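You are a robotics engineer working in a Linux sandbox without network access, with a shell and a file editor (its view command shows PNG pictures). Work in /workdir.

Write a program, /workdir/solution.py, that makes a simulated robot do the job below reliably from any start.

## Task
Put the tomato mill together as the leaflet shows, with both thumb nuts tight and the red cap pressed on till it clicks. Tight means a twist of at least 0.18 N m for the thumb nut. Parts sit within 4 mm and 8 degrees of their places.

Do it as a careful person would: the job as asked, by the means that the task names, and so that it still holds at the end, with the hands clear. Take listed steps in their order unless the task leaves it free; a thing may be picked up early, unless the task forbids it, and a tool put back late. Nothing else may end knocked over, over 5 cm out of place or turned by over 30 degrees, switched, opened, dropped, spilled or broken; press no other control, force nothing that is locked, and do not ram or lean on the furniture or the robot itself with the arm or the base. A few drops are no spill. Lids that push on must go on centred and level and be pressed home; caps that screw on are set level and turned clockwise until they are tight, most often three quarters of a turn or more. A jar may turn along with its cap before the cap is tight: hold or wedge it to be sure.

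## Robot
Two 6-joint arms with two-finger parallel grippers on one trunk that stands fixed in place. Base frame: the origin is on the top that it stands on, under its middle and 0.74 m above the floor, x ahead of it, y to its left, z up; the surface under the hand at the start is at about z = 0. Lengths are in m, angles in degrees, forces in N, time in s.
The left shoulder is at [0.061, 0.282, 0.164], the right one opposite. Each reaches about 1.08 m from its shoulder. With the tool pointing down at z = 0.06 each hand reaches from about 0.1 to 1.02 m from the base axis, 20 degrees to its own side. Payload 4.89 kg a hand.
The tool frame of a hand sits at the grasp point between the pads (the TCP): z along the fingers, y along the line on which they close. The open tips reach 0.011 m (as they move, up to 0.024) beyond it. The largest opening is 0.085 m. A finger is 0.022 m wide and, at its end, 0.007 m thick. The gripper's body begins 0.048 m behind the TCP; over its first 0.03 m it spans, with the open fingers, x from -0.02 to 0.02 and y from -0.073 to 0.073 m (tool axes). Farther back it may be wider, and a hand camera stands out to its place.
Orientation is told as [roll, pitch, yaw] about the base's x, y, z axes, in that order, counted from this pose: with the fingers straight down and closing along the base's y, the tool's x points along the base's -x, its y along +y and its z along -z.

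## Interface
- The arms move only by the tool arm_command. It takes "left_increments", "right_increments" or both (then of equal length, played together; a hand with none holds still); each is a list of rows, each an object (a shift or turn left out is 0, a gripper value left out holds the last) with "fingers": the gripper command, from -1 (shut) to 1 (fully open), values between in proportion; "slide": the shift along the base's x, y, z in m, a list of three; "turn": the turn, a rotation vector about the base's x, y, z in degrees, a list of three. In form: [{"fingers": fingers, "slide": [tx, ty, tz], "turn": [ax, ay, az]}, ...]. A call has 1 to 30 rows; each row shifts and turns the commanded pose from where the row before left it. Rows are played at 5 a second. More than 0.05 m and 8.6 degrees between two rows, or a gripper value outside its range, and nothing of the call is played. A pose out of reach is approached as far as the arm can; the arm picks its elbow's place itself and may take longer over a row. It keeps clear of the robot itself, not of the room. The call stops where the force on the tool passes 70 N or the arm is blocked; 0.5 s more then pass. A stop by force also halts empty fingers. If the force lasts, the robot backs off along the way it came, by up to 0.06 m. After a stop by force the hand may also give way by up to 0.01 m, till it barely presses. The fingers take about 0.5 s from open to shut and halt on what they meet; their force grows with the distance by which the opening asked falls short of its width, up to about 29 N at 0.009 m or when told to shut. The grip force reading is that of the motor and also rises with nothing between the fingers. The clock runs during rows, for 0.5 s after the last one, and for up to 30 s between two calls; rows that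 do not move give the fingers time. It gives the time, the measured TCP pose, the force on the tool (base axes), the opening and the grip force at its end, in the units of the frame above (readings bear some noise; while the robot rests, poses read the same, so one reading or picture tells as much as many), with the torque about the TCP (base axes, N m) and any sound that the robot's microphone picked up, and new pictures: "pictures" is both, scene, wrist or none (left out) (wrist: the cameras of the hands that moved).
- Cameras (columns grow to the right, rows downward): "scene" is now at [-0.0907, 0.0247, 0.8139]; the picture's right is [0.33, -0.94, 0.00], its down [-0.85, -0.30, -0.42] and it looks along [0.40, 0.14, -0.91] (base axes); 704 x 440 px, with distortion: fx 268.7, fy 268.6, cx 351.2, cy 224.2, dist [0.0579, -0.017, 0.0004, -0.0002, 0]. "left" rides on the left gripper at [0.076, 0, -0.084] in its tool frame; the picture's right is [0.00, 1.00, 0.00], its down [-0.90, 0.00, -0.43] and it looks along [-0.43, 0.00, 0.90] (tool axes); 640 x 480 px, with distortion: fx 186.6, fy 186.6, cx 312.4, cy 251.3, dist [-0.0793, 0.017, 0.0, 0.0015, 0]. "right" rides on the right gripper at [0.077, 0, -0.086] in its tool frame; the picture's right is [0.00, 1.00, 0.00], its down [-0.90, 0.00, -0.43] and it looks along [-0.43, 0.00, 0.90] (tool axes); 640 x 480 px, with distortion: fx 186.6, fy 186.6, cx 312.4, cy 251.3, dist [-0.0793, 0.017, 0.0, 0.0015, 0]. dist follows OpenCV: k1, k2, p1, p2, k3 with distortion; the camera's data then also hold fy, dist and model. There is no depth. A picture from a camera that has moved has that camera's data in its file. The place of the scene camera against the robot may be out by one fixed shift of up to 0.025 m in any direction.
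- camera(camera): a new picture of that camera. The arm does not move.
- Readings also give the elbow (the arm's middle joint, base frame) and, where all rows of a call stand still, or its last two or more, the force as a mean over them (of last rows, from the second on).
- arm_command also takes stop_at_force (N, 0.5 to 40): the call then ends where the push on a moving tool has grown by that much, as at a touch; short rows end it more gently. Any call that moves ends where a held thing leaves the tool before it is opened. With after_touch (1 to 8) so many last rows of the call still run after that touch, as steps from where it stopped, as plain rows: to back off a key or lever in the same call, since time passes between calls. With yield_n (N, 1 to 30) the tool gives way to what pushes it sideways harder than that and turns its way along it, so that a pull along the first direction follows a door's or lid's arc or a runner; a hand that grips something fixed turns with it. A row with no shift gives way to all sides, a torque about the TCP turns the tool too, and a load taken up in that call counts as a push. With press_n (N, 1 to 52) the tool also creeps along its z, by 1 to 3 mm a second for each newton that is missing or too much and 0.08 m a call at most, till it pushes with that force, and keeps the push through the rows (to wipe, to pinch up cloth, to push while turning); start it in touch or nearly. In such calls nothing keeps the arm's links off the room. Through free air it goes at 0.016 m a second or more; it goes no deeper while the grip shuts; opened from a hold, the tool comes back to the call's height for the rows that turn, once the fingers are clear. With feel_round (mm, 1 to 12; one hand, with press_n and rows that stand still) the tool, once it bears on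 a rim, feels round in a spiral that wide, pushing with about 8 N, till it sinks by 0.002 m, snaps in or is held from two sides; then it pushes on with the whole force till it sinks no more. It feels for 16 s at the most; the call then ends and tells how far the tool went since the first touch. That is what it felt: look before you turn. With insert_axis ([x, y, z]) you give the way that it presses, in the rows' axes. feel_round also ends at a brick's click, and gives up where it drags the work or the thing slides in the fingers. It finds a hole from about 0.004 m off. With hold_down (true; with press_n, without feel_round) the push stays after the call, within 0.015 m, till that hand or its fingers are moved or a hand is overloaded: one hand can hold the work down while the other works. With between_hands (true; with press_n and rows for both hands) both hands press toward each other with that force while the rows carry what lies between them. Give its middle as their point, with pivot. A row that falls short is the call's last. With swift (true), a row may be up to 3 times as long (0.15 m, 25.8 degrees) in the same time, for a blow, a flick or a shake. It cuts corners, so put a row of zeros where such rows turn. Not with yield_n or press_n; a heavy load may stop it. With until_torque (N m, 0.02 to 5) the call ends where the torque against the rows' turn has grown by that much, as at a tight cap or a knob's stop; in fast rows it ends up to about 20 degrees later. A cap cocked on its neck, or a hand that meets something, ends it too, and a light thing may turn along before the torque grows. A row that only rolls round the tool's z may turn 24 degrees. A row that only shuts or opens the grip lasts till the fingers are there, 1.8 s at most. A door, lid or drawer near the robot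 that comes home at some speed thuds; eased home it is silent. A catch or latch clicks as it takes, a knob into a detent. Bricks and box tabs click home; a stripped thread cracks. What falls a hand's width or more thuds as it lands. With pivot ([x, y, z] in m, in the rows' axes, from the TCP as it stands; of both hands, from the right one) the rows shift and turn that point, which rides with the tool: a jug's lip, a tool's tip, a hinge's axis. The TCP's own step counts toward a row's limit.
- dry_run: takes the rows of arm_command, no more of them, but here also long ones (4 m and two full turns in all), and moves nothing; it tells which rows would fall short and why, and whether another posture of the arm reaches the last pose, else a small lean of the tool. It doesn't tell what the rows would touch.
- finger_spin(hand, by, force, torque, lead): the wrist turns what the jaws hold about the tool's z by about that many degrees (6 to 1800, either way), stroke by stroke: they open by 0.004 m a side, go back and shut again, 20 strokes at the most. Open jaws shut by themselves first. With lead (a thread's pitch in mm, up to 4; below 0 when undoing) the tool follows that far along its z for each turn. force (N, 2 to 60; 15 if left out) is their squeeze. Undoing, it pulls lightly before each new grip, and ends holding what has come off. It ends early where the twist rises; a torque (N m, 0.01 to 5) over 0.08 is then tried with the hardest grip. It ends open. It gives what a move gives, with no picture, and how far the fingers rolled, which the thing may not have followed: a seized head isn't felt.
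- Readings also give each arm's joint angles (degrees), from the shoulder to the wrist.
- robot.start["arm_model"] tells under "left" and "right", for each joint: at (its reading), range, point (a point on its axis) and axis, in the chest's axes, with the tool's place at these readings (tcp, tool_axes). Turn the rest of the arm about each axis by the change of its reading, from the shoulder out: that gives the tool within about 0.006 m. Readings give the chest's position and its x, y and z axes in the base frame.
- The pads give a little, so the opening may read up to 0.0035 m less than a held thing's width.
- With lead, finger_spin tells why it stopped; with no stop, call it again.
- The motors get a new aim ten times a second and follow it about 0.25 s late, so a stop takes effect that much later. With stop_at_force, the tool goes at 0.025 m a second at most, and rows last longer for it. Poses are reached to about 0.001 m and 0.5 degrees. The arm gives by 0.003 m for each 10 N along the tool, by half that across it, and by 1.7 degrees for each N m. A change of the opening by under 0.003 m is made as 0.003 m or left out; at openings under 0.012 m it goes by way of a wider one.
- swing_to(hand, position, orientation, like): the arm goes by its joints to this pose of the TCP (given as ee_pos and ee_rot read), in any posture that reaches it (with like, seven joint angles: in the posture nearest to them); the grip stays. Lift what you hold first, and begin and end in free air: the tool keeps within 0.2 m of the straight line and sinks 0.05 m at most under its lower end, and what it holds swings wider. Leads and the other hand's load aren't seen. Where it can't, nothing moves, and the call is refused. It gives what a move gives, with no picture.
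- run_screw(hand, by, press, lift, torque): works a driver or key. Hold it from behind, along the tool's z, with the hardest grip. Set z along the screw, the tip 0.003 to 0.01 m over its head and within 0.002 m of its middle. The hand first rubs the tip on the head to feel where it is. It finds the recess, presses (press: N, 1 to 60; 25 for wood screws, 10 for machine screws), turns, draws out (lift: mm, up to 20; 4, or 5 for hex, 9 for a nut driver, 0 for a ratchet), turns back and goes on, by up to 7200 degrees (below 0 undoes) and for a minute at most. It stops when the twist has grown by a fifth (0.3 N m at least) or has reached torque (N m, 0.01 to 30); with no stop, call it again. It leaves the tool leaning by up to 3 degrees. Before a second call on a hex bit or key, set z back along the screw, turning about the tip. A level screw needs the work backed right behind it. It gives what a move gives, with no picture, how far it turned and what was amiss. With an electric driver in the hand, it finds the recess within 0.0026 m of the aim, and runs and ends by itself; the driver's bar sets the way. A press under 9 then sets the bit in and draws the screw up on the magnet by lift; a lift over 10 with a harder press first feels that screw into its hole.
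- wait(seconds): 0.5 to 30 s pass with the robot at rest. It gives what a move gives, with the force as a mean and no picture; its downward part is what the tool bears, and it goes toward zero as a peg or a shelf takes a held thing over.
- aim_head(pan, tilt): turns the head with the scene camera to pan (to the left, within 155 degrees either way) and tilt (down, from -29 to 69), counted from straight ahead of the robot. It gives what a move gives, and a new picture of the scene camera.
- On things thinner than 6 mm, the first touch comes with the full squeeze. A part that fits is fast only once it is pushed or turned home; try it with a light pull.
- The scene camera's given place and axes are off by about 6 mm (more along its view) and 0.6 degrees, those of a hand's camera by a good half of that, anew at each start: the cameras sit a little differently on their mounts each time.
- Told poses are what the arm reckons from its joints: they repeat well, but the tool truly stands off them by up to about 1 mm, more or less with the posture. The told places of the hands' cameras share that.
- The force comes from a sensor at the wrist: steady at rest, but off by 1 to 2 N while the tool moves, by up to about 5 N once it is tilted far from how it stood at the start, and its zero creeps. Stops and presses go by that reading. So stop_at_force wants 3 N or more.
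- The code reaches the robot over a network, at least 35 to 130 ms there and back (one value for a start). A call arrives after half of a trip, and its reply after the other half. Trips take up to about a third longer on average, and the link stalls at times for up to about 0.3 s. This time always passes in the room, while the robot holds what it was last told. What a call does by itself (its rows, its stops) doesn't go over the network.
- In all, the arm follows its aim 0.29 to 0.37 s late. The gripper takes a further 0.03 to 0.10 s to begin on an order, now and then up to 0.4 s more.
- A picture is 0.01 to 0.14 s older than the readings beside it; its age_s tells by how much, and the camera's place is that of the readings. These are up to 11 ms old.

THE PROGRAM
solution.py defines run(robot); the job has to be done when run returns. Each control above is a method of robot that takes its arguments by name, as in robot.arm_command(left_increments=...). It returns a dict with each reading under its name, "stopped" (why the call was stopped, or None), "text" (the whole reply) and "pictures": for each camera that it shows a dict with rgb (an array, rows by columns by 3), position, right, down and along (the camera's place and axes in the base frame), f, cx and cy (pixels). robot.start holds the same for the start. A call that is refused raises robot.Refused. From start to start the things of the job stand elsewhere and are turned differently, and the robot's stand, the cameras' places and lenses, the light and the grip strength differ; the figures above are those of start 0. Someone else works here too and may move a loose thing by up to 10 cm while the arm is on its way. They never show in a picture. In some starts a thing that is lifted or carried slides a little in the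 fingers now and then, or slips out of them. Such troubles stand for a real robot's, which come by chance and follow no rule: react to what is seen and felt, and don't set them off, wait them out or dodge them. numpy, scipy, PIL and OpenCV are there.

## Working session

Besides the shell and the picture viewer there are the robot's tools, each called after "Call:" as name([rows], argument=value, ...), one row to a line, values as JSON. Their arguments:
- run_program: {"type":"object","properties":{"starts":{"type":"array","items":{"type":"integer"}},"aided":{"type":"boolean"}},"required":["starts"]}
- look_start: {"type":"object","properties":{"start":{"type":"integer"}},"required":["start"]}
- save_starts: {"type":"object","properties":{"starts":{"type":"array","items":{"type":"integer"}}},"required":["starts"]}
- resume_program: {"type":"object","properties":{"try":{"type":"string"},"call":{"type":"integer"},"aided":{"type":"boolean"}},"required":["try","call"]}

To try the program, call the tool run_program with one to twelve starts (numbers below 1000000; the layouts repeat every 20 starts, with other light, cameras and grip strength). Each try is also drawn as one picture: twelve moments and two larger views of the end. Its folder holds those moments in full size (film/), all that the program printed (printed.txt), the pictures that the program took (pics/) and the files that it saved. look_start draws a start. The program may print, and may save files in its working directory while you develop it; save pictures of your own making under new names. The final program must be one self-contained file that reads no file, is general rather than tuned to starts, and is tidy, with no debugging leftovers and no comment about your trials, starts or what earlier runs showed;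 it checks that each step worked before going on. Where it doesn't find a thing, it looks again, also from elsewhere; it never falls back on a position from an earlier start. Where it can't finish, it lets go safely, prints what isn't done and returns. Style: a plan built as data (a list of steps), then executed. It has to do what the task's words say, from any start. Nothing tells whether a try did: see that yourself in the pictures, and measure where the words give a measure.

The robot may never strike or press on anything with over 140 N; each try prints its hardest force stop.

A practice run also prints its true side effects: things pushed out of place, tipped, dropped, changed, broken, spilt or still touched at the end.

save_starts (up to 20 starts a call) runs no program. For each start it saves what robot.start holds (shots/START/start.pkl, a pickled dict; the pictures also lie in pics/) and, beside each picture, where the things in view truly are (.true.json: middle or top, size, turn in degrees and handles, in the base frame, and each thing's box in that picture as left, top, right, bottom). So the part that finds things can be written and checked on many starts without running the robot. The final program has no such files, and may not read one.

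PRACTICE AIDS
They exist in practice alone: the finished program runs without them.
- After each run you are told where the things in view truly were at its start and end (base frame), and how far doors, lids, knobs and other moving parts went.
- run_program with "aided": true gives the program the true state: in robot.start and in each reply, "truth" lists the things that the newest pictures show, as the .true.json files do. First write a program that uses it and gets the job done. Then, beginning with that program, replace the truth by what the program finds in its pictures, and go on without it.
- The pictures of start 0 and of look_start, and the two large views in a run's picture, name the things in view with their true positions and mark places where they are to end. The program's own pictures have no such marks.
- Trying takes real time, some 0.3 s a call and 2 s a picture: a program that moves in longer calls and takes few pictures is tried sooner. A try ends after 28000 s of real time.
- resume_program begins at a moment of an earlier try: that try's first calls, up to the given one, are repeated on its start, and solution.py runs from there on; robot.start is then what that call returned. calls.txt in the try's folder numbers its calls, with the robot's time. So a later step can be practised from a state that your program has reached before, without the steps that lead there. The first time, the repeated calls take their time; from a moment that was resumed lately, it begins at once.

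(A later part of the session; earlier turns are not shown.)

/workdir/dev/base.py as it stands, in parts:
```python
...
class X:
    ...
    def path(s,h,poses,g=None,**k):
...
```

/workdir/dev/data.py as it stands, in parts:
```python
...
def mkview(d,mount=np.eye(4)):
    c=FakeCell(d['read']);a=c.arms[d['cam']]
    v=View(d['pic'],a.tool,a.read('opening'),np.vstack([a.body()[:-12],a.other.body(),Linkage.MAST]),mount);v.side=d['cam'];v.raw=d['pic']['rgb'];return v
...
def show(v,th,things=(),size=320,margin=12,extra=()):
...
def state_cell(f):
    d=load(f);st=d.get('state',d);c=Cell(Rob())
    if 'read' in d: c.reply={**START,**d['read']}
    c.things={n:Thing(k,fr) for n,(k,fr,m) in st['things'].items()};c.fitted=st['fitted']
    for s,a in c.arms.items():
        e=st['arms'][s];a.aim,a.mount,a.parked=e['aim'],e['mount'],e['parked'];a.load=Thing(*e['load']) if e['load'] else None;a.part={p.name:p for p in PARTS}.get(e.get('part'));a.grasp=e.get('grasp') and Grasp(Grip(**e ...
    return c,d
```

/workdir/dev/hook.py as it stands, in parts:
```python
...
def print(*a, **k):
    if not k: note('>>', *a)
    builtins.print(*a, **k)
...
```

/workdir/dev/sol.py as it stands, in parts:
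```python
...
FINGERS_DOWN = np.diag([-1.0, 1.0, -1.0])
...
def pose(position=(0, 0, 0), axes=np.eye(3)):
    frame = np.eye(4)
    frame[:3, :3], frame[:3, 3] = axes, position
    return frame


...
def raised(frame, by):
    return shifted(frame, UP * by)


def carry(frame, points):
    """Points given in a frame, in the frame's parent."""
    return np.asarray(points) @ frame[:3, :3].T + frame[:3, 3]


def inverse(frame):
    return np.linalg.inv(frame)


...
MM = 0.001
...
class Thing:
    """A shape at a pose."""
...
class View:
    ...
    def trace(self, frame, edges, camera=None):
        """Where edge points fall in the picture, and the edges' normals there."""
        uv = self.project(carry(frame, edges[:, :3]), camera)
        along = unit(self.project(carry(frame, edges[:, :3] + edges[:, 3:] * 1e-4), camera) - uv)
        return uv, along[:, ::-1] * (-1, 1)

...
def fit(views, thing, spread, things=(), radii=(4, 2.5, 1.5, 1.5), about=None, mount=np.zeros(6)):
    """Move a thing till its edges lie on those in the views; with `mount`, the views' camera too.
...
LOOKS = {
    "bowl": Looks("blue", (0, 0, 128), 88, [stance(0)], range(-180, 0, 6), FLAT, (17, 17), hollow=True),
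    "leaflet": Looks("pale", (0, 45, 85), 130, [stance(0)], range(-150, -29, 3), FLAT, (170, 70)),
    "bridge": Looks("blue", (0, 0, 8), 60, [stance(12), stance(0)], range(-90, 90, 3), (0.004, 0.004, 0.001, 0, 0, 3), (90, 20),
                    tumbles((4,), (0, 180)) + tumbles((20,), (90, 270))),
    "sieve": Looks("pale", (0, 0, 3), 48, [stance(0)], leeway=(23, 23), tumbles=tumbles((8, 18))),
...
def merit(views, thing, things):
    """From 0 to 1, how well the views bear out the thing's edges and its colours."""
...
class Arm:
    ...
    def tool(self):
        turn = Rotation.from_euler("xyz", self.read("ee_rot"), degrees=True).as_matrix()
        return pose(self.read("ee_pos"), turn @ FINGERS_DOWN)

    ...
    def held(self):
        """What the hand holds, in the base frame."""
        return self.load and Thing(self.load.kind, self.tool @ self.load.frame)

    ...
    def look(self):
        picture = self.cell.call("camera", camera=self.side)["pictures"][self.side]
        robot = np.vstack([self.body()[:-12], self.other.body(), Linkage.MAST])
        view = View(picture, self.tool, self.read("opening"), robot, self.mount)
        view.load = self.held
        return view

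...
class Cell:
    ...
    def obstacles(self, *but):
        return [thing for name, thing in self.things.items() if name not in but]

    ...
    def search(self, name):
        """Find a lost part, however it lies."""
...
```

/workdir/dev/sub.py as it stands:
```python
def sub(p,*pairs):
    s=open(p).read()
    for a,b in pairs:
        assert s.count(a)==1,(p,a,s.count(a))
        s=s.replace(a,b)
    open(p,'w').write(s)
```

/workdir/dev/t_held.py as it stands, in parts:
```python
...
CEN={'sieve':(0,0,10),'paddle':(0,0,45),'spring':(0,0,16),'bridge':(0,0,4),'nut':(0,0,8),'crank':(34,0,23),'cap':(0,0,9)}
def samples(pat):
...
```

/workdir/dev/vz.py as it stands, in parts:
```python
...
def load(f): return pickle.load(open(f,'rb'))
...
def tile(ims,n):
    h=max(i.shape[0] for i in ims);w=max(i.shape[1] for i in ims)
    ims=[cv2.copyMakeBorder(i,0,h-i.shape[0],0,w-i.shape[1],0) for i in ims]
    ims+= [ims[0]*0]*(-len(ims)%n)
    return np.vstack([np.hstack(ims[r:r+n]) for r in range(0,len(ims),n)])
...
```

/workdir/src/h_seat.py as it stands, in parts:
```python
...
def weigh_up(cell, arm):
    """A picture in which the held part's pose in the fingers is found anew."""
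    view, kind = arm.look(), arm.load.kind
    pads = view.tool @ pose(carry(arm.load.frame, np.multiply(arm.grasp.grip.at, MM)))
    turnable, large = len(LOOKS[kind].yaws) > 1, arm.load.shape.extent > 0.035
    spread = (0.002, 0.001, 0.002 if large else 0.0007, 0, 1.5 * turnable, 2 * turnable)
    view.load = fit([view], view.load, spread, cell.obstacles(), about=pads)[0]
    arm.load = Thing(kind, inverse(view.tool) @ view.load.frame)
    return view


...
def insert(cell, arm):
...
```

```bash
cd /workdir; sed -n '1,400p' runs/030_start109/log.txt | awk '($1>=78 && $1<=93) || ($1>=326 && $1<=338) || ($1>=396 && $1<=402)' | cut -c1-210; ls runs/030_start109/s0*.pkl | sed 's/.*s0//;s/.pkl//' | tr '\n' ' '
```

```text
78 189.1 r 1 d [-2.  0. -7.] [-0.5 -0.5  1. ] at [339.6  99.5 158.1] [-0.4, -27.8, -13.3] F [3.0, -1.9, 5.2] M [0.29, -0.03, 0.12] op 12.8 {}
79 189.9 r 1 d [ 0.  0. -1.] [0. 0. 0.] at [339.4  99.5 158. ] [-0.3, -28.0, -13.3] F [3.6, -2.4, 7.4] M [0.28, -0.06, 0.13] op 12.8 {}
80 190.8 r 1 d [ 0.  0. -1.] [0. 0. 0.] at [340.3  99.7 156.7] [-0.4, -27.9, -13.2] F [3.5, -3.1, 8.1] M [0.25, -0.03, 0.13] op 12.8 {}
81 192.3 r 12 d [  0.     0.   -16.63] [0. 0. 0.] at [339.6  99.  150.9] [-0.4, -28.2, -13.3] F [2.8, -1.0, 1.0] M [0.18, -0.01, 0.06] op 12.8 {'stop_at_force': 4}
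82 194.0 r 5 d [0 0 0] [0 0 0] at [339.6  98.8 146.7] [-0.2, -28.0, -13.4] F [3.4, -2.1, 1.6] M [0.19, -0.15, 0.1] op 12.8 {'insert_axis': [-0.0, -0.0, -1.0], 'press_n': 8}
83 195.2 r 8 d [  0.     0.   -10.54] [0. 0. 0.] at [339.4  99.2 145.7] [-0.3, -28.1, -13.3] F [0.8, -2.2, 2.4] M [0.25, 0.14, 0.12] op 12.8 {'stop_at_force': 4}
84 196.1 r 1 d [0. 0. 2.] [0. 0. 0.] at [339.8  99.  146.8] [-0.3, -27.9, -13.3] F [3.9, -0.6, -0.5] M [0.31, 0.02, 0.09] op 12.8 {}
85 197.0 r 1 d [-1.  1.  1.] [0. 0. 0.] at [339.2 100.5 147.5] [-0.6, -28.1, -13.2] F [4.8, -2.2, -0.1] M [0.17, -0.06, 0.08] op 12.8 {}
86 198.7 r 9 d [  0.     0.   -12.54] [0. 0. 0.] at [338.8 100.2 145.6] [-0.2, -28.4, -13.4] F [2.1, -1.6, 1.7] M [0.27, -0.05, 0.11] op 12.8 {'stop_at_force': 4}
87 200.3 r 5 d [0 0 0] [0 0 0] at [339.1 100.5 145.6] [-0.7, -28.2, -13.2] F [4.4, -4.6, 7.0] M [0.18, -0.07, 0.12] op 12.8 {'insert_axis': [-0.0, -0.0, -1.0], 'press_n': 8}
88 201.6 r 7 d [ 0.    0.   -9.44] [0. 0. 0.] at [338.8 100.4 145.6] [-0.5, -28.4, -13.3] F [2.9, -1.3, 2.7] M [0.32, -0.02, 0.11] op 12.8 {'stop_at_force': 4}
89 202.5 r 1 d [0. 0. 2.] [0. 0. 0.] at [339.1 100.2 146.4] [-0.3, -28.3, -13.4] F [4.7, -2.8, 0.0] M [0.25, -0.09, 0.11] op 12.8 {}
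90 203.4 r 1 d [ 1. -2.  1.] [ 0.   0.5 -0. ] at [339.9  98.7 147.9] [-0.1, -27.3, -13.5] F [1.9, -0.2, -0.4] M [0.28, -0.01, 0.07] op 12.8 {}
91 205.0 r 9 d [  0.     0.   -12.44] [0. 0. 0.] at [339.8  98.8 145.7] [-0.2, -27.3, -13.5] F [1.4, -1.3, 2.6] M [0.3, 0.09, 0.09] op 12.8 {'stop_at_force': 4}
92 206.7 r 5 d [0 0 0] [0 0 0] at [339.4  98.8 145.6] [-0.1, -27.6, -13.6] F [3.0, -1.8, 6.7] M [0.25, -0.05, 0.1] op 12.8 {'insert_axis': [-0.0, -0.0, -1.0], 'press_n': 8}
93 207.9 r 7 d [ 0.    0.   -9.44] [0. 0. 0.] at [339.6  99.  145.7] [-0.2, -27.5, -13.5] F [2.1, -1.3, 3.4] M [0.29, 0.12, 0.08] op 12.8 {'stop_at_force': 4}
326 534.0 r 5 d [0 0 0] [0 0 0] at [339.2 100.5 167.5] [0.4, 0.1, 90.0] F [-0.3, -1.2, 6.6] M [-0.15, 0.06, -0.02] op 26.0 {'insert_axis': [-0.0, -0.0, -1.0], 'press_n': 8}
327 535.1 r 15 d [  0.     0.   -21.08] [0. 0. 0.] at [339.2 100.5 167.6] [0.5, 0.1, 90.0] F [-0.3, 0.1, 1.6] M [-0.09, 0.0, 0.0] op 26.0 {'stop_at_force': 4}
328 536.0 r 1 d [0. 0. 2.] [0. 0. 0.] at [339.2 100.9 169.2] [0.5, 0.1, 90.0] F [0.0, 0.9, 0.0] M [-0.14, 0.0, 0.01] op 26.0 {}
329 536.9 r 1 d [ 2. -1.  1.] [0. 0. 0.] at [341.1 100.  170.5] [0.5, 0.1, 90.0] F [-1.2, 0.2, 0.8] M [-0.09, 0.07, -0.15] op 26.0 {}
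330 540.3 r 17 d [  0.     0.   -24.18] [0. 0. 0.] at [340.7 100.1 155. ] [0.4, 0.3, 90.0] F [-0.5, 1.3, 1.7] M [-0.09, -0.04, 0.02] op 26.0 {'stop_at_force': 4}
331 542.0 r 5 d [0 0 0] [0 0 0] at [340.8 100.2 154.9] [0.2, 0.3, 90.0] F [-1.5, -0.1, 6.4] M [-0.09, -0.08, 0.02] op 26.0 {'insert_axis': [-0.0, -0.0, -1.0], 'press_n': 8}
332 543.1 r 6 d [ 0.    0.   -8.48] [0. 0. 0.] at [340.7 100.2 154.9] [0.4, 0.2, 90.0] F [-0.6, 1.3, 2.1] M [-0.06, -0.09, 0.01] op 26.0 {'stop_at_force': 4}
333 544.0 r 1 d [0. 0. 2.] [0. 0. 0.] at [340.6 100.1 156.4] [0.4, 0.4, 90.0] F [0.2, 0.4, 0.2] M [-0.07, 0.03, 0.0] op 26.0 {}
334 544.8 r 1 d [-1.  0.  1.] [ 0.5  0.  -0. ] at [340.  100.  157.8] [0.5, -0.1, 90.0] F [0.0, 0.2, 0.4] M [-0.03, -0.01, -0.01] op 26.0 {}
335 546.4 r 8 d [  0.     0.   -11.48] [0. 0. 0.] at [339.8 100.2 154.8] [0.4, 0.0, 90.0] F [0.4, -0.3, 1.7] M [0.09, 0.03, 0.03] op 26.0 {'stop_at_force': 4}
336 548.0 r 5 d [0 0 0] [0 0 0] at [339.8 100.  154.7] [0.4, -0.1, 89.9] F [-0.8, -0.9, 6.8] M [-0.19, -0.02, 0.01] op 26.0 {'insert_axis': [-0.0, -0.0, -1.0], 'press_n': 8}
337 549.3 r 6 d [ 0.    0.   -8.28] [0. 0. 0.] at [339.8  99.9 154.7] [0.4, -0.2, 89.9] F [0.0, -0.1, 2.1] M [0.21, -0.03, 0.01] op 26.0 {'stop_at_force': 4}
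338 550.2 r 1 d [0. 0. 2.] [0. 0. 0.] at [339.6  99.9 156.3] [0.4, -0.2, 89.9] F [0.5, 1.0, 0.3] M [-0.15, 0.07, 0.01] op 26.0 {}
396 620.4 r 1 d [ 0.  0. -3.] [0. 0. 0.] at [340.2 100.3 188.8] [0.3, 0.3, 90.0] F [0.3, 0.8, 0.9] M [-0.11, 0.05, 0.0] op 26.0 {}
397 621.3 r 1 d [ 0.  0. -1.] [0. 0. 0.] at [340.2 100.2 187. ] [0.3, 0.3, 90.0] F [0.3, 1.0, 0.9] M [-0.15, 0.04, 0.01] op 26.0 {}
398 622.2 r 1 d [0. 0. 1.] [0. 0. 0.] at [340.3 100.3 188.8] [0.3, 0.3, 90.0] F [0.2, 1.1, 0.0] M [-0.16, 0.02, 0.01] op 26.0 {}
399 627.6 r 28 d [  0.     0.   -41.67] [0. 0. 0.] at [340.1 100.6 156.1] [0.3, 0.1, 90.0] F [0.7, 0.7, 1.3] M [-0.1, 0.08, 0.04] op 26.0 {'stop_at_force': 4}
400 629.3 r 5 d [0 0 0] [0 0 0] at [340.2 100.7 156. ] [0.2, 0.2, 90.0] F [-1.3, -1.3, 8.8] M [0.08, 0.03, 0.04] op 26.0 {'insert_axis': [-0.0, -0.0, -1.0], 'press_n': 8}
401 630.5 r 7 d [ 0.    0.   -9.06] [0. 0. 0.] at [340.1 100.6 156.1] [0.3, 0.2, 90.0] F [0.5, 0.2, 2.2] M [0.04, 0.07, 0.02] op 26.0 {'stop_at_force': 4}
402 631.5 r 1 d [0. 0. 2.] [0. 0. 0.] at [340.3 100.7 157.5] [0.3, 0.4, 90.0] F [0.4, 0.6, 0.1] M [-0.13, 0.05, -0.01] op 26.0 {}
007 009 011 013 015 017 024 026 028 030 032 034 043 045 047 054 057 064 067 074 077 146 149 231 233 235 238 245 248 254 257 264 267 275 278 284 287 392 395 469 471 473 476 484 486 488 490 492 494 497 503 506 513 516 523 526 534 550 553 560 563 592 609 618 628 630 632 634 636 638 641 648 651 659 662 670 673 681 693 695 697 699 
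```

```bash
cd /workdir/dev; cat t_held.py | head -30; cat > t_slid.py <<'E'
from data import *
np.set_printoptions(precision=1,suppress=True,linewidth=200)
ims=[]
for run,n in (('030_start109',74),('030_start109',149),('030_start109',284),('030_start109',395),('030_start109',503),('030_start102',None),('027_start70',None)):
  fs=[f'/workdir/runs/{run}/s{n:04d}.pkl'] if n else sorted(glob.glob(f'/workdir/runs/{run}/s0*.pkl'))
  for f in fs:
    c,d=state_cell(f);a=c.arms[d['cam']]
    if not a.load or (not n and a.load.kind!={'102':'bridge','t70':'sieve'}[run[-3:]]): continue
    v=mkview(d,a.mount);th=Thing(a.load.kind,v.tool@a.load.frame);out=[]
    for z in range(-2,9):
        t=fit([v],Thing(th.kind,raised(th.frame,-z*MM)),(0.002,0.001,0.0003,0,1.5,2),c.obstacles(),about=pose(th.middle,v.tool[:3,:3]))[0]
        out.append(merit([v],t,c.obstacles()))
    print(run,f[-8:-4],th.kind,np.array(out)*100)
    if n in(74,284,395,503): ims.append(show(v,th,c.obstacles(),size=480))
cv2.imwrite('/workdir/v/a.png',tile(ims,2))
E
python3 t_slid.py
```

```text
from data import *
np.set_printoptions(precision=1,suppress=True,linewidth=200,sign=' ')
CEN={'sieve':(0,0,10),'paddle':(0,0,45),'spring':(0,0,16),'bridge':(0,0,4),'nut':(0,0,8),'crank':(34,0,23),'cap':(0,0,9)}
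def samples(pat):
  for run in sorted(glob.glob('/workdir/runs/%s*'%pat)):
    for f in sorted(glob.glob(run+'/s0*.pkl')):
        d=load(f);st=d['state'];a=st['arms'][d['cam']]
        if not a['load'] or not d['truth']: continue
        c,d=state_cell(f);arm=c.arms[d['cam']];k=arm.load.kind
        est=carry(arm.tool@arm.load.frame,np.array(CEN[k])*MM)
        ts=[t for t in d['truth'] if NAMES[t['name']]==k]
        if not ts: continue
        t=min(ts,key=lambda t:np.linalg.norm(t['centre']-est))
        yield run,f,c,d,arm,k,t,est
if __name__=='__main__':
  last=None
  for run,f,c,d,arm,k,t,est in samples(sys.argv[1]):
        e=(np.array(t['centre'])-est)@(arm.tool@pose(axes=FINGERS_DOWN))[:3,:3]*1000
        key=(run,k,str(arm.grasp.tool[:3,3]))
        if key!=last: print('\n',run[-2:],k[:3],d['cam'][0],f[-7:-4],end=' ');last=key
        print(e,'t%.0f'%t.get('tilt',0),end=' ')
030_start109 0074 paddle [ 0.6  2.1  5.8  6.6 12.8 14.6 67.7 65.6 63.  60.6 59.9]
030_start109 0149 paddle [12.9 11.9 15.5 16.4 17.9 46.4 67.3 68.  68.6 65.8 64.7]
030_start109 0284 bridge [38.9 40.  57.6 57.9 63.7 70.8 78.3 78.7 71.3 71.4 63.9]
030_start109 0395 bridge [54.2 66.9 69.2 71.3 75.7 76.8 76.8 71.9 71.3 68.6 68.4]
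030_start109 0503 bridge [49.4 57.8 62.7 72.4 76.7 77.4 77.5 69.6 71.1 71.1 63.2]
030_start102 0102 bridge [63.7 67.8 74.3 78.8 80.4 81.  82.1 81.2 75.6 74.7 70.1]
030_start102 0105 bridge [61.  64.3 67.7 72.4 78.2 79.1 79.3 79.2 74.1 73.1 70.4]
030_start102 0172 bridge [63.1 63.8 71.4 75.2 77.6 79.5 77.3 76.9 60.6 57.8 54.5]
030_start102 0175 bridge [65.2 68.5 73.6 75.8 77.7 78.2 75.2 74.6 71.4 68.  65.3]
027_start70 0044 sieve [71.4 73.6 74.8 74.  72.5 70.7 59.5 54.7 51.5 47.4 44. ]
027_start70 0047 sieve [65.  66.9 69.3 73.6 77.6 80.7 84.4 87.9 88.2 89.7 90.6]
027_start70 0115 sieve [52.1 56.9 59.2 65.6 68.1 71.1 73.5 73.8 73.3 71.9 62.3]
027_start70 0118 sieve [75.3 80.8 85.7 87.7 88.4 88.7 88.9 88.7 80.9 75.8 63.5]
```

```bash
cd /workdir/dev; cat > t_slid2.py <<'E'
from t_held import *
import collections
tot=collections.Counter();rows=[]
for pat in('024','025','026','027','028','029'):
  try:
    for run,f,c,d,arm,k,t,est in samples(pat):
        if arm.grasp is None or arm.grasp.fallen: continue
        e=(np.array(t['centre'])-est)*1000; et=e@(arm.tool@pose(axes=FINGERS_DOWN))[:3,:3]
        tot[k]+=1
        if np.abs(e).max()>2.2 and np.abs(e).max()<30: print(run[-11:],f[-8:-4],k,'lean',arm.grasp.lean,'base',e,'tool',et,'tilt',t.get('tilt'))
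  except Exception as x: print(pat,repr(x))
print(tot)
E
python3 t_slid2.py 2>&1 | cut -c1-150 | tail -70
```

```text
025_start52 0070 paddle lean 0 base [ 0.5  0.  -4.2] tool [-0.2  0.5 -4.2] tilt 1
025_start52 0073 paddle lean 0 base [-0.1 -0.  -3.4] tool [ 0.1 -0.2 -3.4] tilt 1
025_start52 0110 bridge lean 0 base [-0.4  0.3 -2.5] tool [ 0.3  0.4 -2.5] tilt 0
025_start52 0113 bridge lean 0 base [ 0.5  0.1 -2.6] tool [ 0.1 -0.5 -2.6] tilt 0
026_start54 0069 paddle lean 0 base [-0.3  0.8  2.2] tool [ 0.4  0.7  2.2] tilt 0
026_start60 0068 paddle lean 0 base [ 0.2  0.5  2.4] tool [ 0.5  0.1  2.4] tilt 1
027_start69 0075 paddle lean 0 base [-0.4  0.6  2.4] tool [-0.7 -0.1  2.4] tilt 0
027_start70 0047 sieve lean 0 base [-0.3  0.5 -8.1] tool [-0.5  0.2 -8.1] tilt 0
027_start70 0115 sieve lean 0 base [-0.7 -0.  -5. ] tool [-0.4 -0.5 -5. ] tilt 0
027_start70 0118 sieve lean 0 base [-0.2  0.3 -3.3] tool [-0.4  0.1 -3.3] tilt 0
027_start72 0108 bridge lean 0 base [ 0.1 -0.6 -3.4] tool [-0.6 -0.1 -3.4] tilt 0
027_start75 0290 crank lean 0 base [-0.4 -1.5 -2.4] tool [ 1.5 -0.4 -2.4] tilt 4
028_start78 0062 paddle lean 0 base [-0.2 -0.1  2.2] tool [-0.   0.2  2.2] tilt 0
Counter({'sieve': 64, 'paddle': 50, 'nut': 46, 'spring': 44, 'bridge': 36, 'crank': 20, 'cap': 20})
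```

```bash
cd /workdir/dev; cat > t_slid3.py <<'E'
from t_held import *
from multiprocessing import Pool
def one(pat):
  out=[]
  for run,f,c,d,arm,k,t,est in samples(pat):
    if arm.grasp is None or arm.grasp.fallen: continue
    e=(np.array(t['centre'])-est)*1000
    if np.abs(e).max()>30: continue
    v=mkview(d,arm.mount);held=arm.held;others=c.obstacles()
    pads=v.tool@pose(carry(arm.load.frame,np.multiply(arm.grasp.grip.at,MM)))
    turnable,large=len(LOOKS[k].yaws)>1,held.shape.extent>0.035
    spread=(0.002,0.001,0.002 if large else 0.0007,0,1.5*turnable,2*turnable)
    res=[]
    for s in (0,3,6,9):
        g=fit([v],Thing(k,raised(held.frame,-s*MM)),spread,others,about=raised(pads,-s*MM))[0]
        err=(np.array(t['centre'])-carry(g.frame,np.array(CEN[k])*MM))@(arm.tool@pose(axes=FINGERS_DOWN))[:3,:3]*1000
        res.append((merit([v],g,others),err))
    out.append((run[-11:],f[-8:-4],k,e,res))
  return out
if __name__=='__main__':
    pats=[os.path.basename(p) for a in('025','026','027','028') for p in sorted(glob.glob('/workdir/runs/%s*'%a))]
    with Pool(2) as p: R=sum(p.map(one,pats),[])
    pickle.dump(R,open('/tmp/slid3.pkl','wb'))
    for k in CEN:
        r=[x for x in R if x[2]==k];ns=[x for x in r if x[3][2]>-2.2]
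        gain=np.array([max(m for m,_ in x[4][1:])-x[4][0][0] for x in ns])*100
        print(k,len(r),'no slide: gain pct',np.percentile(gain,[50,90,100]),'err0 rms',np.sqrt(np.mean([x[4][0][1]**2 for x in ns],0)),'m0',np.percentile([x[4][0][0]*100 for x in ns],[0,10,50]))
        for x in r:
            if x[3][2]<=-2.2: print('    slid',x[0],x[1],x[3],[ '%.0f %s'%(m*100,e) for m,e in x[4]])
E
time python3 t_slid3.py | cut -c1-200
```

```text
sieve 64 no slide: gain pct [ 0.   0.2  1.1] err0 rms [ 0.5  0.6  0.9] m0 [ 22.2  70.   77.6]
    slid 027_start70 0047 [-0.3  0.5 -8.1] ['78 [-0.8 -0.3 -5.5]', '90 [-1.4 -0.3 -0.7]', '90 [-1.4 -0.3 -0.6]', '90 [-1.4 -0.3 -0.6]']
    slid 027_start70 0115 [-0.7 -0.  -5. ] ['72 [-0.1 -0.1 -1.5]', '74 [-0.4 -0.5 -0.5]', '74 [-0.4 -0.5 -0.3]', '61 [-0.6 -0.3  3.1]']
    slid 027_start70 0118 [-0.2  0.3 -3.3] ['89 [-1.   0.  -0.8]', '89 [-1.   0.  -0.7]', '89 [-1.   0.  -0.6]', '63 [ 0.2 -0.1  5. ]']
paddle 50 no slide: gain pct [-6.3  0.   1. ] err0 rms [ 0.5  0.6  1.1] m0 [ 46.   52.2  60.8]
    slid 025_start52 0070 [ 0.5  0.  -4.2] ['71 [-1.3  0.7  0. ]', '72 [-0.8  0.7  0.5]', '72 [-0.7  0.7  0.6]', '59 [ 0.5  0.7  1.5]']
    slid 025_start52 0073 [-0.1 -0.  -3.4] ['77 [-0.6 -0.2  0.2]', '74 [-0.4 -0.1  0.5]', '71 [-0.2 -0.2  0.8]', '65 [ 1.1 -0.1  1.8]']
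spring 44 no slide: gain pct [-0.6  2.7  6.7] err0 rms [ 0.9  0.5  0.7] m0 [ 47.7  55.2  64.9]
bridge 36 no slide: gain pct [ 0.1  0.5  3. ] err0 rms [ 0.5  0.6  0.4] m0 [ 65.2  74.5  79. ]
    slid 025_start52 0110 [-0.4  0.3 -2.5] ['80 [ 0.8  0.1 -0.3]', '80 [ 0.8  0.1 -0.2]', '80 [ 0.8  0.1 -0. ]', '80 [ 0.8  0.1  0.1]']
    slid 025_start52 0113 [ 0.5  0.1 -2.6] ['77 [ 0.5 -0.5 -0.4]', '77 [ 0.5 -0.5 -0.3]', '77 [ 0.5 -0.5 -0.2]', '77 [ 0.5 -0.5 -0.1]']
    slid 027_start72 0108 [ 0.1 -0.6 -3.4] ['78 [ 0.5 -0.1 -0.2]', '78 [ 0.5 -0.1 -0.1]', '78 [ 0.5 -0.1  0. ]', '79 [ 0.  -0.1  0.3]']
nut 46 no slide: gain pct [ 0.8  3.4  4.6] err0 rms [ 0.9  0.6  0.7] m0 [ 40.3  43.7  54.4]
crank 20 no slide: gain pct [-0.2  0.9  2.2] err0 rms [ 0.7  0.6  1.2] m0 [ 51.2  53.9  68.1]
    slid 027_start75 0290 [-0.4 -1.5 -2.4] ['74 [ 0.6  0.1 -1.3]', '74 [ 0.1  0.1 -0.7]', '52 [ 4.4 -0.2  1.7]', '52 [ 3.1 -0.2  4.2]']
cap 20 no slide: gain pct [-1.3  0.8  2.5] err0 rms [ 1.   0.4  0.5] m0 [ 35.1  36.4  43. ]
real	0m28.201s
user	0m53.072s
sys	0m1.899s
```

```bash
cd /workdir/dev; cat > t_slid4.py <<'E'
from t_held import *
from multiprocessing import Pool
def one(pat):
  out=[]
  for run,f,c,d,arm,k,t,est in samples(pat):
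    if arm.grasp is None or arm.grasp.fallen or k not in('nut','cap','spring','crank'): continue
    e=(np.array(t['centre'])-est)*1000
    if np.abs(e).max()>2.2: continue
    v=mkview(d,arm.mount);others=c.obstacles();row=[]
    for up in (0,4):
      held=Thing(k,raised(arm.held.frame,up*MM))
      pads=pose(carry(held.frame,np.multiply(arm.grasp.grip.at,MM)),v.tool[:3,:3])
      turnable,large=len(LOOKS[k].yaws)>1,held.shape.extent>0.035
      spread=(0.002,0.001,0.002 if large else 0.0007,0,1.5*turnable,2*turnable)
      res=[]
      for s in (0,4,8):
        g=fit([v],Thing(k,raised(held.frame,-s*MM)),spread,others,about=raised(pads,-s*MM))[0]
        R=(arm.tool@pose(axes=FINGERS_DOWN))[:3,:3]
        err=(np.array(t['centre'])-carry(g.frame,np.array(CEN[k])*MM))@R*1000
        res.append((merit([v],g,others),err,(g.middle-held.middle)@R*1000))
      row.append(res)
    out.append((k,row))
  return out
if __name__=='__main__':
    pats=[os.path.basename(p) for a in('025','026','027','028') for p in sorted(glob.glob('/workdir/runs/%s*'%a))]
    with Pool(2) as p: R=sum(p.map(one,pats),[])
    pickle.dump(R,open('/tmp/slid4.pkl','wb'))
    for k in ('nut','cap','spring','crank'):
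      for i,up in enumerate((0,4)):
        r=[x[1][i] for x in R if x[0]==k]
        print(k,'slid',up,len(r),'gain',np.percentile([(x[1][0]-x[0][0])*100 for x in r],[0,10,50,90,100]),'xshift s0',np.percentile([x[0][2][0] for x in r],[0,10,50,90,100]),'s4',np.percentile([x[1][2][0] for x in r],[0,10,50,90,100]))
        for lam,pen in ((0,0.08),(0.01,0.04),(0.01,0.06),(0.02,0.08)):
            pick=[max(range(3),key=lambda j:x[j][0]-pen*(j>0)-lam*x[j][2][0]**2) for x in r]
            print('      ',lam,pen,np.bincount(pick,minlength=3),'err',np.sqrt(np.mean([x[j][1]**2 for x,j in zip(r,pick)],0)))
E
time python3 t_slid4.py | cut -c1-200
```

```text
nut slid 0 46 gain [-27.6  -1.9   0.4   3.2   5.2] xshift s0 [-1.  -0.7 -0.1  0.4  0.9] s4 [ 1.1  1.6  2.1  2.6  2.9]
       0 0.08 [ 46   0   0] err [ 0.9  0.6  0.7]
       0.01 0.04 [ 46   0   0] err [ 0.9  0.6  0.7]
       0.01 0.06 [ 46   0   0] err [ 0.9  0.6  0.7]
       0.02 0.08 [ 46   0   0] err [ 0.9  0.6  0.7]
nut slid 4 46 gain [-0.2  1.1  5.  40.9 57.9] xshift s0 [-2.7 -2.4 -1.9  0.7  2.1] s4 [-1.  -0.7 -0.1  0.4  0.9]
       0 0.08 [ 28   5  13] err [ 2.   0.6  3.2]
       0.01 0.04 [  5  38   3] err [ 1.2  0.5  1.3]
       0.01 0.06 [ 12  31   3] err [ 1.5  0.5  1.9]
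       0.02 0.08 [  8  36   2] err [ 1.3  0.5  1.6]
cap slid 0 20 gain [-58.9 -49.8  -2.2   0.9   2.3] xshift s0 [-0.5 -0.3 -0.   0.6  0.7] s4 [-1.7 -0.7  2.2  2.7  2.9]
       0 0.08 [ 20   0   0] err [ 1.   0.4  0.5]
       0.01 0.04 [ 20   0   0] err [ 1.   0.4  0.5]
       0.01 0.06 [ 20   0   0] err [ 1.   0.4  0.5]
       0.02 0.08 [ 20   0   0] err [ 1.   0.4  0.5]
cap slid 4 20 gain [-0.1  1.7  4.  38.4 45.8] xshift s0 [-2.5 -2.5 -2.1  0.1  2.3] s4 [-1.9 -0.7 -0.   0.6  0.7]
       0 0.08 [ 14   4   2] err [ 1.7  0.4  3.3]
       0.01 0.04 [  2  18   0] err [ 0.9  0.4  1.2]
       0.01 0.06 [  3  17   0] err [ 1.   0.4  1.5]
       0.02 0.08 [  2  18   0] err [ 0.9  0.4  1.2]
spring slid 0 44 gain [-37.2 -27.8 -12.7   1.9   4. ] xshift s0 [-0.9 -0.1  0.4  1.   1.5] s4 [-2.1 -1.2  0.3  2.   2.8]
       0 0.08 [ 44   0   0] err [ 0.9  0.5  0.7]
       0.01 0.04 [ 44   0   0] err [ 0.9  0.5  0.7]
       0.01 0.06 [ 44   0   0] err [ 0.9  0.5  0.7]
       0.02 0.08 [ 44   0   0] err [ 0.9  0.5  0.7]
spring slid 4 44 gain [-13.5  -2.3   8.3  40.7  56. ] xshift s0 [-2.  -1.7 -1.1  0.4  1.4] s4 [-1.6 -0.8  0.3  1.1  1.5]
       0 0.08 [ 18  20   6] err [ 1.4  0.6  2.9]
       0.01 0.04 [ 13  29   2] err [ 1.1  0.6  2.3]
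       0.01 0.06 [ 14  28   2] err [ 1.1  0.6  2.4]
       0.02 0.08 [ 15  28   1] err [ 1.1  0.6  2.4]
crank slid 0 19 gain [-34.9 -25.4  -1.3   2.2   8.8] xshift s0 [-1.7 -1.1 -0.   0.3  0.6] s4 [-1.3 -1.2 -0.2  1.1  1.5]
       0 0.08 [ 18   1   0] err [ 0.7  0.6  1.2]
       0.01 0.04 [ 18   1   0] err [ 0.7  0.6  1.2]
       0.01 0.06 [ 18   1   0] err [ 0.7  0.6  1.2]
       0.02 0.08 [ 19   0   0] err [ 0.7  0.6  1.2]
crank slid 4 19 gain [-2.7 -0.3  1.2 18.3 21.3] xshift s0 [-2.2 -1.5 -0.6  0.2  0.5] s4 [-1.8 -1.2 -0.2  0.3  0.6]
       0 0.08 [ 13   4   2] err [ 1.1  0.6  2.3]
       0.01 0.04 [ 12   3   4] err [ 0.9  0.6  2.1]
       0.01 0.06 [ 12   3   4] err [ 0.9  0.6  2.1]
       0.02 0.08 [ 12   2   5] err [ 0.8  0.6  2. ]
real	0m15.126s
user	0m25.290s
sys	0m1.197s
```

```bash
cd /workdir; cat > /tmp/e.py <<'E'
import sys; sys.path.insert(0,'/workdir/dev')
from sub import sub
sub('src/h_seat.py',
('''    """A picture in which the held part's pose in the fingers is found anew."""
    view, kind = arm.look(), arm.load.kind
    pads = view.tool @ pose(carry(arm.load.frame, np.multiply(arm.grasp.grip.at, MM)))
    turnable, large = len(LOOKS[kind].yaws) > 1, arm.load.shape.extent > 0.035
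    spread = (0.002, 0.001, 0.002 if large else 0.0007, 0, 1.5 * turnable, 2 * turnable)
    view.load = fit([view], view.load, spread, cell.obstacles(), about=pads)[0]
    arm.load = Thing(kind, inverse(view.tool) @ view.load.frame)
    return view
''','''    """A picture in which the held part's pose in the fingers is found anew; it may have slid down in them."""
    view, held, others = arm.look(), arm.held, cell.obstacles()
    pads = view.tool @ pose(carry(arm.load.frame, np.multiply(arm.grasp.grip.at, MM)))
    turnable, large = len(LOOKS[held.kind].yaws) > 1, held.shape.extent > 0.035
    spread = (0.002, 0.001, 0.002 if large else 0.0007, 0, 1.5 * turnable, 2 * turnable)
    view.load, tried = None, []
    for slid in (0, 0.004, 0.008):
        thing = fit([view], Thing(held.kind, raised(held.frame, -slid)), spread, others, about=raised(pads, -slid))[0]
        aside = np.linalg.norm((thing.middle - held.middle)[:2]) / MM
        thing.merit = merit([view], thing, others) - 0.04 * (slid > 0) - 0.01 * aside ** 2
        tried.append(thing)
    view.load = max(tried, key=lambda thing: thing.merit)
    arm.load = Thing(held.kind, inverse(view.tool) @ view.load.frame)
    return view
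'''))
E
python3 /tmp/e.py; for s in 102 110 111; do echo $s; grep "fingers rolled" runs/030_start$s/trace.txt | cut -c1-150; done; for s in 102 107 113; do grep -B4 -A6 "not between" runs/030_start$s/trace.txt | cut -c1-130; echo; done
```

```text
102
   [205 t=423] fingers rolled: 800.0 / strokes: 6
   [209 t=481] fingers rolled: 800.0 / strokes: 6
   [213 t=534] fingers rolled: 581.0 / strokes: 6 / stopped: the twist at the wrist rose to the torque asked for
   [217 t=544] fingers rolled: 30.0 / strokes: 1
   [265 t=677] fingers rolled: 800.0 / strokes: 6
   [268 t=733] fingers rolled: 800.0 / strokes: 6
   [271 t=786] fingers rolled: 561.0 / strokes: 6 / stopped: the twist at the wrist rose to the torque asked for
   [274 t=801] fingers rolled: 8.0 / strokes: 2 / stopped: the twist at the wrist rose to the torque asked for
110
   [136 t=305] fingers rolled: 800.0 / strokes: 6
   [140 t=360] fingers rolled: 800.0 / strokes: 6
   [143 t=413] fingers rolled: 564.0 / strokes: 6 / stopped: the twist at the wrist rose to the torque asked for
   [145 t=420] fingers rolled: 30.0 / strokes: 1
   [176 t=508] fingers rolled: 800.0 / strokes: 6
   [180 t=564] fingers rolled: 800.0 / strokes: 6
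   [184 t=617] fingers rolled: 564.0 / strokes: 6 / stopped: the twist at the wrist rose to the torque asked for
   [186 t=631] fingers rolled: 9.0 / strokes: 2 / stopped: the twist at the wrist rose to the torque asked for
111
   [169 t=404] fingers rolled: 800.0 / strokes: 6
   [172 t=460] fingers rolled: 800.0 / strokes: 6
   [176 t=514] fingers rolled: 574.0 / strokes: 6 / stopped: the twist at the wrist rose to the torque asked for
   [178 t=522] fingers rolled: 30.0 / strokes: 1
   [205 t=611] fingers rolled: 800.0 / strokes: 6
   [207 t=666] fingers rolled: 800.0 / strokes: 6
   [209 t=718] fingers rolled: 561.0 / strokes: 6 / stopped: the twist at the wrist rose to the torque asked for
   [213 t=734] fingers rolled: 8.0 / strokes: 2 / stopped: the twist at the wrist rose to the torque asked for
   [217 t=544] fingers rolled: 30.0 / strokes: 1
[220] on_seat first nut True views 1 [102.79   0.43 138.  ] yaw -0.00 tilt 0.0 m0.59 bowl m0.93 t=547
[220] grasp second nut left (0, 0, 10.5) turn 315 lean 0 cost 0.0 slant -0 depth 6.0
[223] recheck second nut [ 437.79 -267.27    0.  ] yaw 0.00 tilt 0.0 m0.75
>> Trouble in 'put the second thumb nut on its stud': the second nut is not between the fingers.
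[240] fallen? nut at [ 525.93 -249.6    12.  ] views 3 -> [ 526.26 -249.72    0.  ] yaw 0.00 tilt 0.0 m0.60
[240] search second nut [ 526.26 -249.72    0.  ] yaw 0.00 tilt 0.0 m0.60
[240] grasp second nut left (0, 0, 10.5) turn 0 lean 0 cost 1.3 slant -0 depth 6.0
[243] recheck second nut [ 526.48 -250.53    0.  ] yaw 0.00 tilt 0.0 m0.76
[248] picked second nut opening 23.3 t=604 held [  0.09   0.   -27.7 ] yaw -0.20 tilt 0.2
[250] measure held [  0.01  -0.9  -27.63] yaw -0.20 tilt 0.2 m0.58 | bowl [339.77  -1.29  -1.43] yaw -90.45 tilt 0.0 m0.82

[107] let_down True off [-0.2  -0.04  0.44]
[111] on_seat bridge True views 1 [ -0.01   0.15 130.  ] yaw 0.19 tilt 0.1 m0.71 bowl m0.89 t=238
[111] grasp first nut left (0, 0, 10.5) turn 315 lean 0 cost 0.0 slant -0 depth 6.0
[114] recheck first nut [ 519.4  -351.37    0.  ] yaw 0.00 tilt 0.0 m0.76
>> Trouble in 'put the first thumb nut on its stud': the first nut is not between the fingers.
   [120 t=253] left hand out of reach, approached as far as the arm can: row 7 (row 7: joint 3 at its end (1 is at the shoulder); 
[138] fallen? nut at [ 558.37 -314.35   12.  ] views 3 -> [ 557.79 -314.6     0.  ] yaw 0.00 tilt 0.0 m0.72
[138] search first nut [ 557.79 -314.6     0.  ] yaw 0.00 tilt 0.0 m0.72
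[138] grasp first nut right (0, 0, 10.5) turn 0 lean 0 cost 0.0 slant -0 depth 6.0
[141] recheck first nut [ 557.56 -315.07    0.  ] yaw 0.00 tilt 0.0 m0.59
[145] picked first nut opening 23.2 t=322 held [ -0.49  -0.02 -28.2 ] yaw -0.00 tilt 0.1

[227] let_down True off [ 0.12 -0.07  0.04]
[232] on_seat crank True views 1 [  0.18  -0.96 143.2 ] yaw -0.41 tilt 4.1 m0.64 bowl m0.90 t=772
[232] grasp cap left (0, 0, 8) turn 240 lean 0 cost 0.5 slant -0 depth 5.5
[235] recheck cap [468.73  90.09   0.  ] yaw 0.00 tilt 0.0 m0.79
>> Trouble in 'put the cap on the shaft': the cap is not between the fingers.
[251] fallen? cap at [533.31  36.78  12.  ] views 3 -> [535.12  35.59   0.  ] yaw 0.00 tilt 0.0 m0.77
[251] search cap [535.12  35.59   0.  ] yaw 0.00 tilt 0.0 m0.77
[251] grasp cap left (0, 0, 8) turn 330 lean 0 cost 1.0 slant -0 depth 5.5
[254] recheck cap [535.71  35.51   0.  ] yaw 0.00 tilt 0.0 m0.83
[259] picked cap opening 21.6 t=829 held [ -0.44  -0.04 -26.6 ] yaw 30.10 tilt 0.3
[261] measure held [ -0.4    0.26 -26.68] yaw 30.10 tilt 0.3 m0.44 | bowl [339.58   0.49   0.02] yaw -89.67 tilt 0.0 m0.88 | onto 
```

```bash
cd /workdir; ls runs/030_start102 | grep -v pkl; awk '$1>=211 && $1<=218' runs/030_start102/log.txt | cut -c1-230;  awk '$1>=270 && $1<=275' runs/030_start102/log.txt | cut -c1-230
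```

```text
calls.txt
film
film.png
log.txt
pics
printed.txt
solution.py
trace.txt
211 484.6 l 1 d [0. 0. 1.] [0. 0. 0.] at [ 339.9 -102.7  170.4] [0.2, 0.0, -49.9] F [1.1, 0.8, -0.2] M [-0.13, 0.14, -0.01] op 37.7 {}
212 485.6 l 1 d [ 0.  0. -1.] [0. 0. 0.] at [ 339.8 -102.7  169.4] [0.2, 0.0, -49.9] F [0.5, 0.5, 0.0] M [-0.09, 0.07, 0.0] op 37.7 {}
213 533.7 l 0 d 0.0 0.0 at [ 340.2 -102.6  167.9] [0.4, -0.3, -42.8] F [0.1, 0.9, 0.1] M [-0.15, 0.0, -0.03] op 35.5 {'hand': 'left', 'by': np.float64(620.0000000000057), 'lead': np.float64(1.0), 'torque': 0.21}
214 535.4 l 1 d [-0.67  0.35 -0.04] [-0.06  0.5  -7.2 ] at [ 339.  -102.8  168. ] [0.1, -0.1, -49.9] F [0.5, 0.5, -0.6] M [-0.09, 0.05, -0.01] op 38.9 {}
215 536.4 l 1 d [1. 1. 0.] [0. 0. 0.] at [ 340.3 -101.8  168. ] [0.1, -0.1, -49.8] F [0.0, 0.6, -0.5] M [-0.11, -0.01, -0.01] op 38.9 {}
216 537.4 l 1 d [-1.  0.  0.] [0. 0. 0.] at [ 340.2 -101.8  168. ] [0.1, -0.1, -49.8] F [0.0, 0.5, -0.5] M [-0.1, -0.02, -0.02] op 38.9 {}
217 543.8 l 0 d 0.0 0.0 at [ 340.2 -101.3  167.9] [0.0, 0.1, -79.5] F [0.1, 0.9, 0.0] M [-0.16, 0.0, -0.03] op 36.5 {'hand': 'left', 'by': 30, 'lead': np.float64(1.0), 'torque': 0.28}
218 545.2 l 3 d [ 0.   0.  57.1] [0. 0. 0.] at [ 340.1 -101.5  225.6] [0.0, 0.1, -79.5] F [0.1, 1.0, 0.1] M [-0.17, 0.0, 0.0] op 36.5 {}
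270 737.1 l 1 d [ 0.  0. -1.] [0. 0. 0.] at [340.1 101.6 169.1] [0.0, 0.0, -30.0] F [0.7, 0.9, 0.5] M [-0.16, 0.07, -0.03] op 37.7 {}
271 785.8 l 0 d 0.0 0.0 at [340.6 101.8 167. ] [-0.1, -0.1, 2.3] F [0.7, 0.4, 0.3] M [-0.1, 0.1, -0.01] op 36.7 {'hand': 'left', 'by': np.float64(620.0000000000057), 'lead': np.float64(1.0), 'torque': 0.21}
272 787.4 l 4 d [-0.3  -0.48  0.25] [  0.12   0.07 -32.3 ] at [340.7 102.1 167.8] [-0.1, -0.2, -30.2] F [0.7, 0.8, 0.3] M [-0.14, 0.09, -0.03] op 36.7 {}
273 788.4 l 1 d [ 0. -1. -1.] [0. 0. 0.] at [340.6 100.8 166.9] [-0.1, -0.2, -30.1] F [0.9, 0.3, 0.2] M [-0.06, 0.11, -0.02] op 36.7 {}
274 801.0 l 0 d 0.0 0.0 at [340.9 101.5 166.8] [-0.1, -0.2, -48.6] F [0.4, 0.2, 0.3] M [-0.06, 0.03, -0.04] op 37.9 {'hand': 'left', 'by': 30, 'lead': np.float64(1.0), 'torque': 0.28}
275 802.3 l 3 d [ 0.   0.  58.2] [0. 0. 0.] at [341.  101.4 224.9] [-0.1, -0.3, -48.6] F [0.5, 0.0, -0.5] M [-0.03, 0.06, -0.05] op 37.9 {}
```

```bash
cd /workdir; cat > dev/t_nutturn.py <<'E'
import re,numpy as np,sys
D={102:((.438,-.267,69,21),(.239,-.357,-157,-156)),103:((.35,-.241,-124,-109),(.109,-.232,64,58)),104:((.299,-.305,132,142),(.07,-.169,-93,-70)),
105:((.225,-.161,150,142),(.514,-.167,-70,-38)),106:((.262,-.204,69,53),(.309,-.289,157,-160)),107:((.442,-.366,-30,4),(.519,-.352,-65,-52)),
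108:((.363,-.24,-32,-9),(.375,-.168,63,50)),109:((.345,-.265,94,124),(.435,-.213,-149,-113)),110:((.468,-.224,12,8),(.354,-.301,35,22)),
111:((.45,-.163,148,175),(.341,-.133,35,33)),112:((.483,-.245,-107,-107),(.555,-.033,49,53)),113:((.516,-.183,165,154),(.165,-.278,180,-177))}
for s,nuts in D.items():
    log={}
    for l in open(f'runs/030_start{s}/log.txt'):
        m=re.search(r'at \[([^\]]*)\] \[([^\]]*)\]',l);log[int(l.split()[0])]=(np.array(m[1].split(),float),eval(m[2])[2])
    at=lambda n:log[max(k for k in log if k<=n)]
    cur=None;res={}
    for l in open(f'runs/030_start{s}/trace.txt'):
        m=re.match(r'\s*\[(\d+)',l)
        if not m: continue
        n=int(m[1]);p=re.search(r'picked (\w+) nut',l)
        if p: cur=res[p[1]]=dict(pick=at(n),rolls=[])
        elif 'picked' in l: cur=None
        if cur and 'let_down True' in l: cur['put']=at(n)
        if cur and 'fingers rolled' in l: cur['rolls'].append(re.search(r'rolled: (\S+)\.',l)[1]+'!'*('twist' in l))
    for k,r in res.items():
        nut=min(nuts,key=lambda x:np.hypot(*(np.array(x[:2])*1000-r['pick'][0][:2])))
        placed=nut[2]+r['put'][1]-r['pick'][1]
        print(s,k,'placed %4.0f end %4d turned %4.0f'%(placed,nut[3],2160+(placed-nut[3]+180)%360-180),r['rolls'],'moved' if np.hypot(*(np.array(nut[:2])*1000-r['pick'][0][:2]))>15 else '')
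E
python3 dev/t_nutturn.py
```

```text
102 first placed -142 end -156 turned 2174 ['800', '800', '581!', '30'] 
102 second placed   37 end   21 turned 2176 ['800', '800', '561!', '8!'] moved
103 first placed   79 end   58 turned 2181 ['800', '800', '585!', '0!'] 
103 second placed  -93 end -109 turned 2176 ['800', '800', '529!', '8!'] 
104 first placed  147 end  142 turned 2165 ['800', '800', '528!', '8!'] 
104 second placed  -48 end  -70 turned 2182 ['800', '800', '561!', '8!'] 
105 first placed  165 end  142 turned 2183 ['800', '800', '584!', '8!'] 
105 second placed  -25 end  -38 turned 2173 ['800', '800', '582!', '8!'] 
106 first placed   68 end   53 turned 2176 ['800', '800', '555!', '1!'] 
106 second placed  216 end -160 turned 2176 ['800', '800', '540!', '8!'] 
107 first placed  -35 end  -52 turned 2177 ['800', '800', '562!', '8!'] moved
107 second placed   30 end    4 turned 2186 ['800', '800', '562!', '8!'] 
108 first placed   62 end   50 turned 2172 ['800', '800', '564!', '17!'] 
108 second placed   13 end   -9 turned 2182 ['800', '800', '556!', '9!'] 
109 first placed  139 end  124 turned 2175 ['800', '800', '565!', '16!'] 
109 second placed -104 end -113 turned 2169 ['800', '800', '530!', '1!'] 
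110 first placed   35 end   22 turned 2173 ['800', '800', '564!', '30'] 
110 second placed   12 end    8 turned 2164 ['800', '800', '564!', '9!'] 
111 first placed   47 end   33 turned 2174 ['800', '800', '574!', '30'] 
111 second placed  190 end  175 turned 2175 ['800', '800', '561!', '8!'] 
112 first placed  -77 end -107 turned 2190 ['800', '800', '557!', '17!'] 
112 second placed   64 end   53 turned 2170 ['800', '800', '566!', '9!'] 
113 first placed  210 end -177 turned 2187 ['800', '800', '527!', '8!'] 
113 second placed  180 end  154 turned 2186 ['800', '800', '561!', '8!'] 
```

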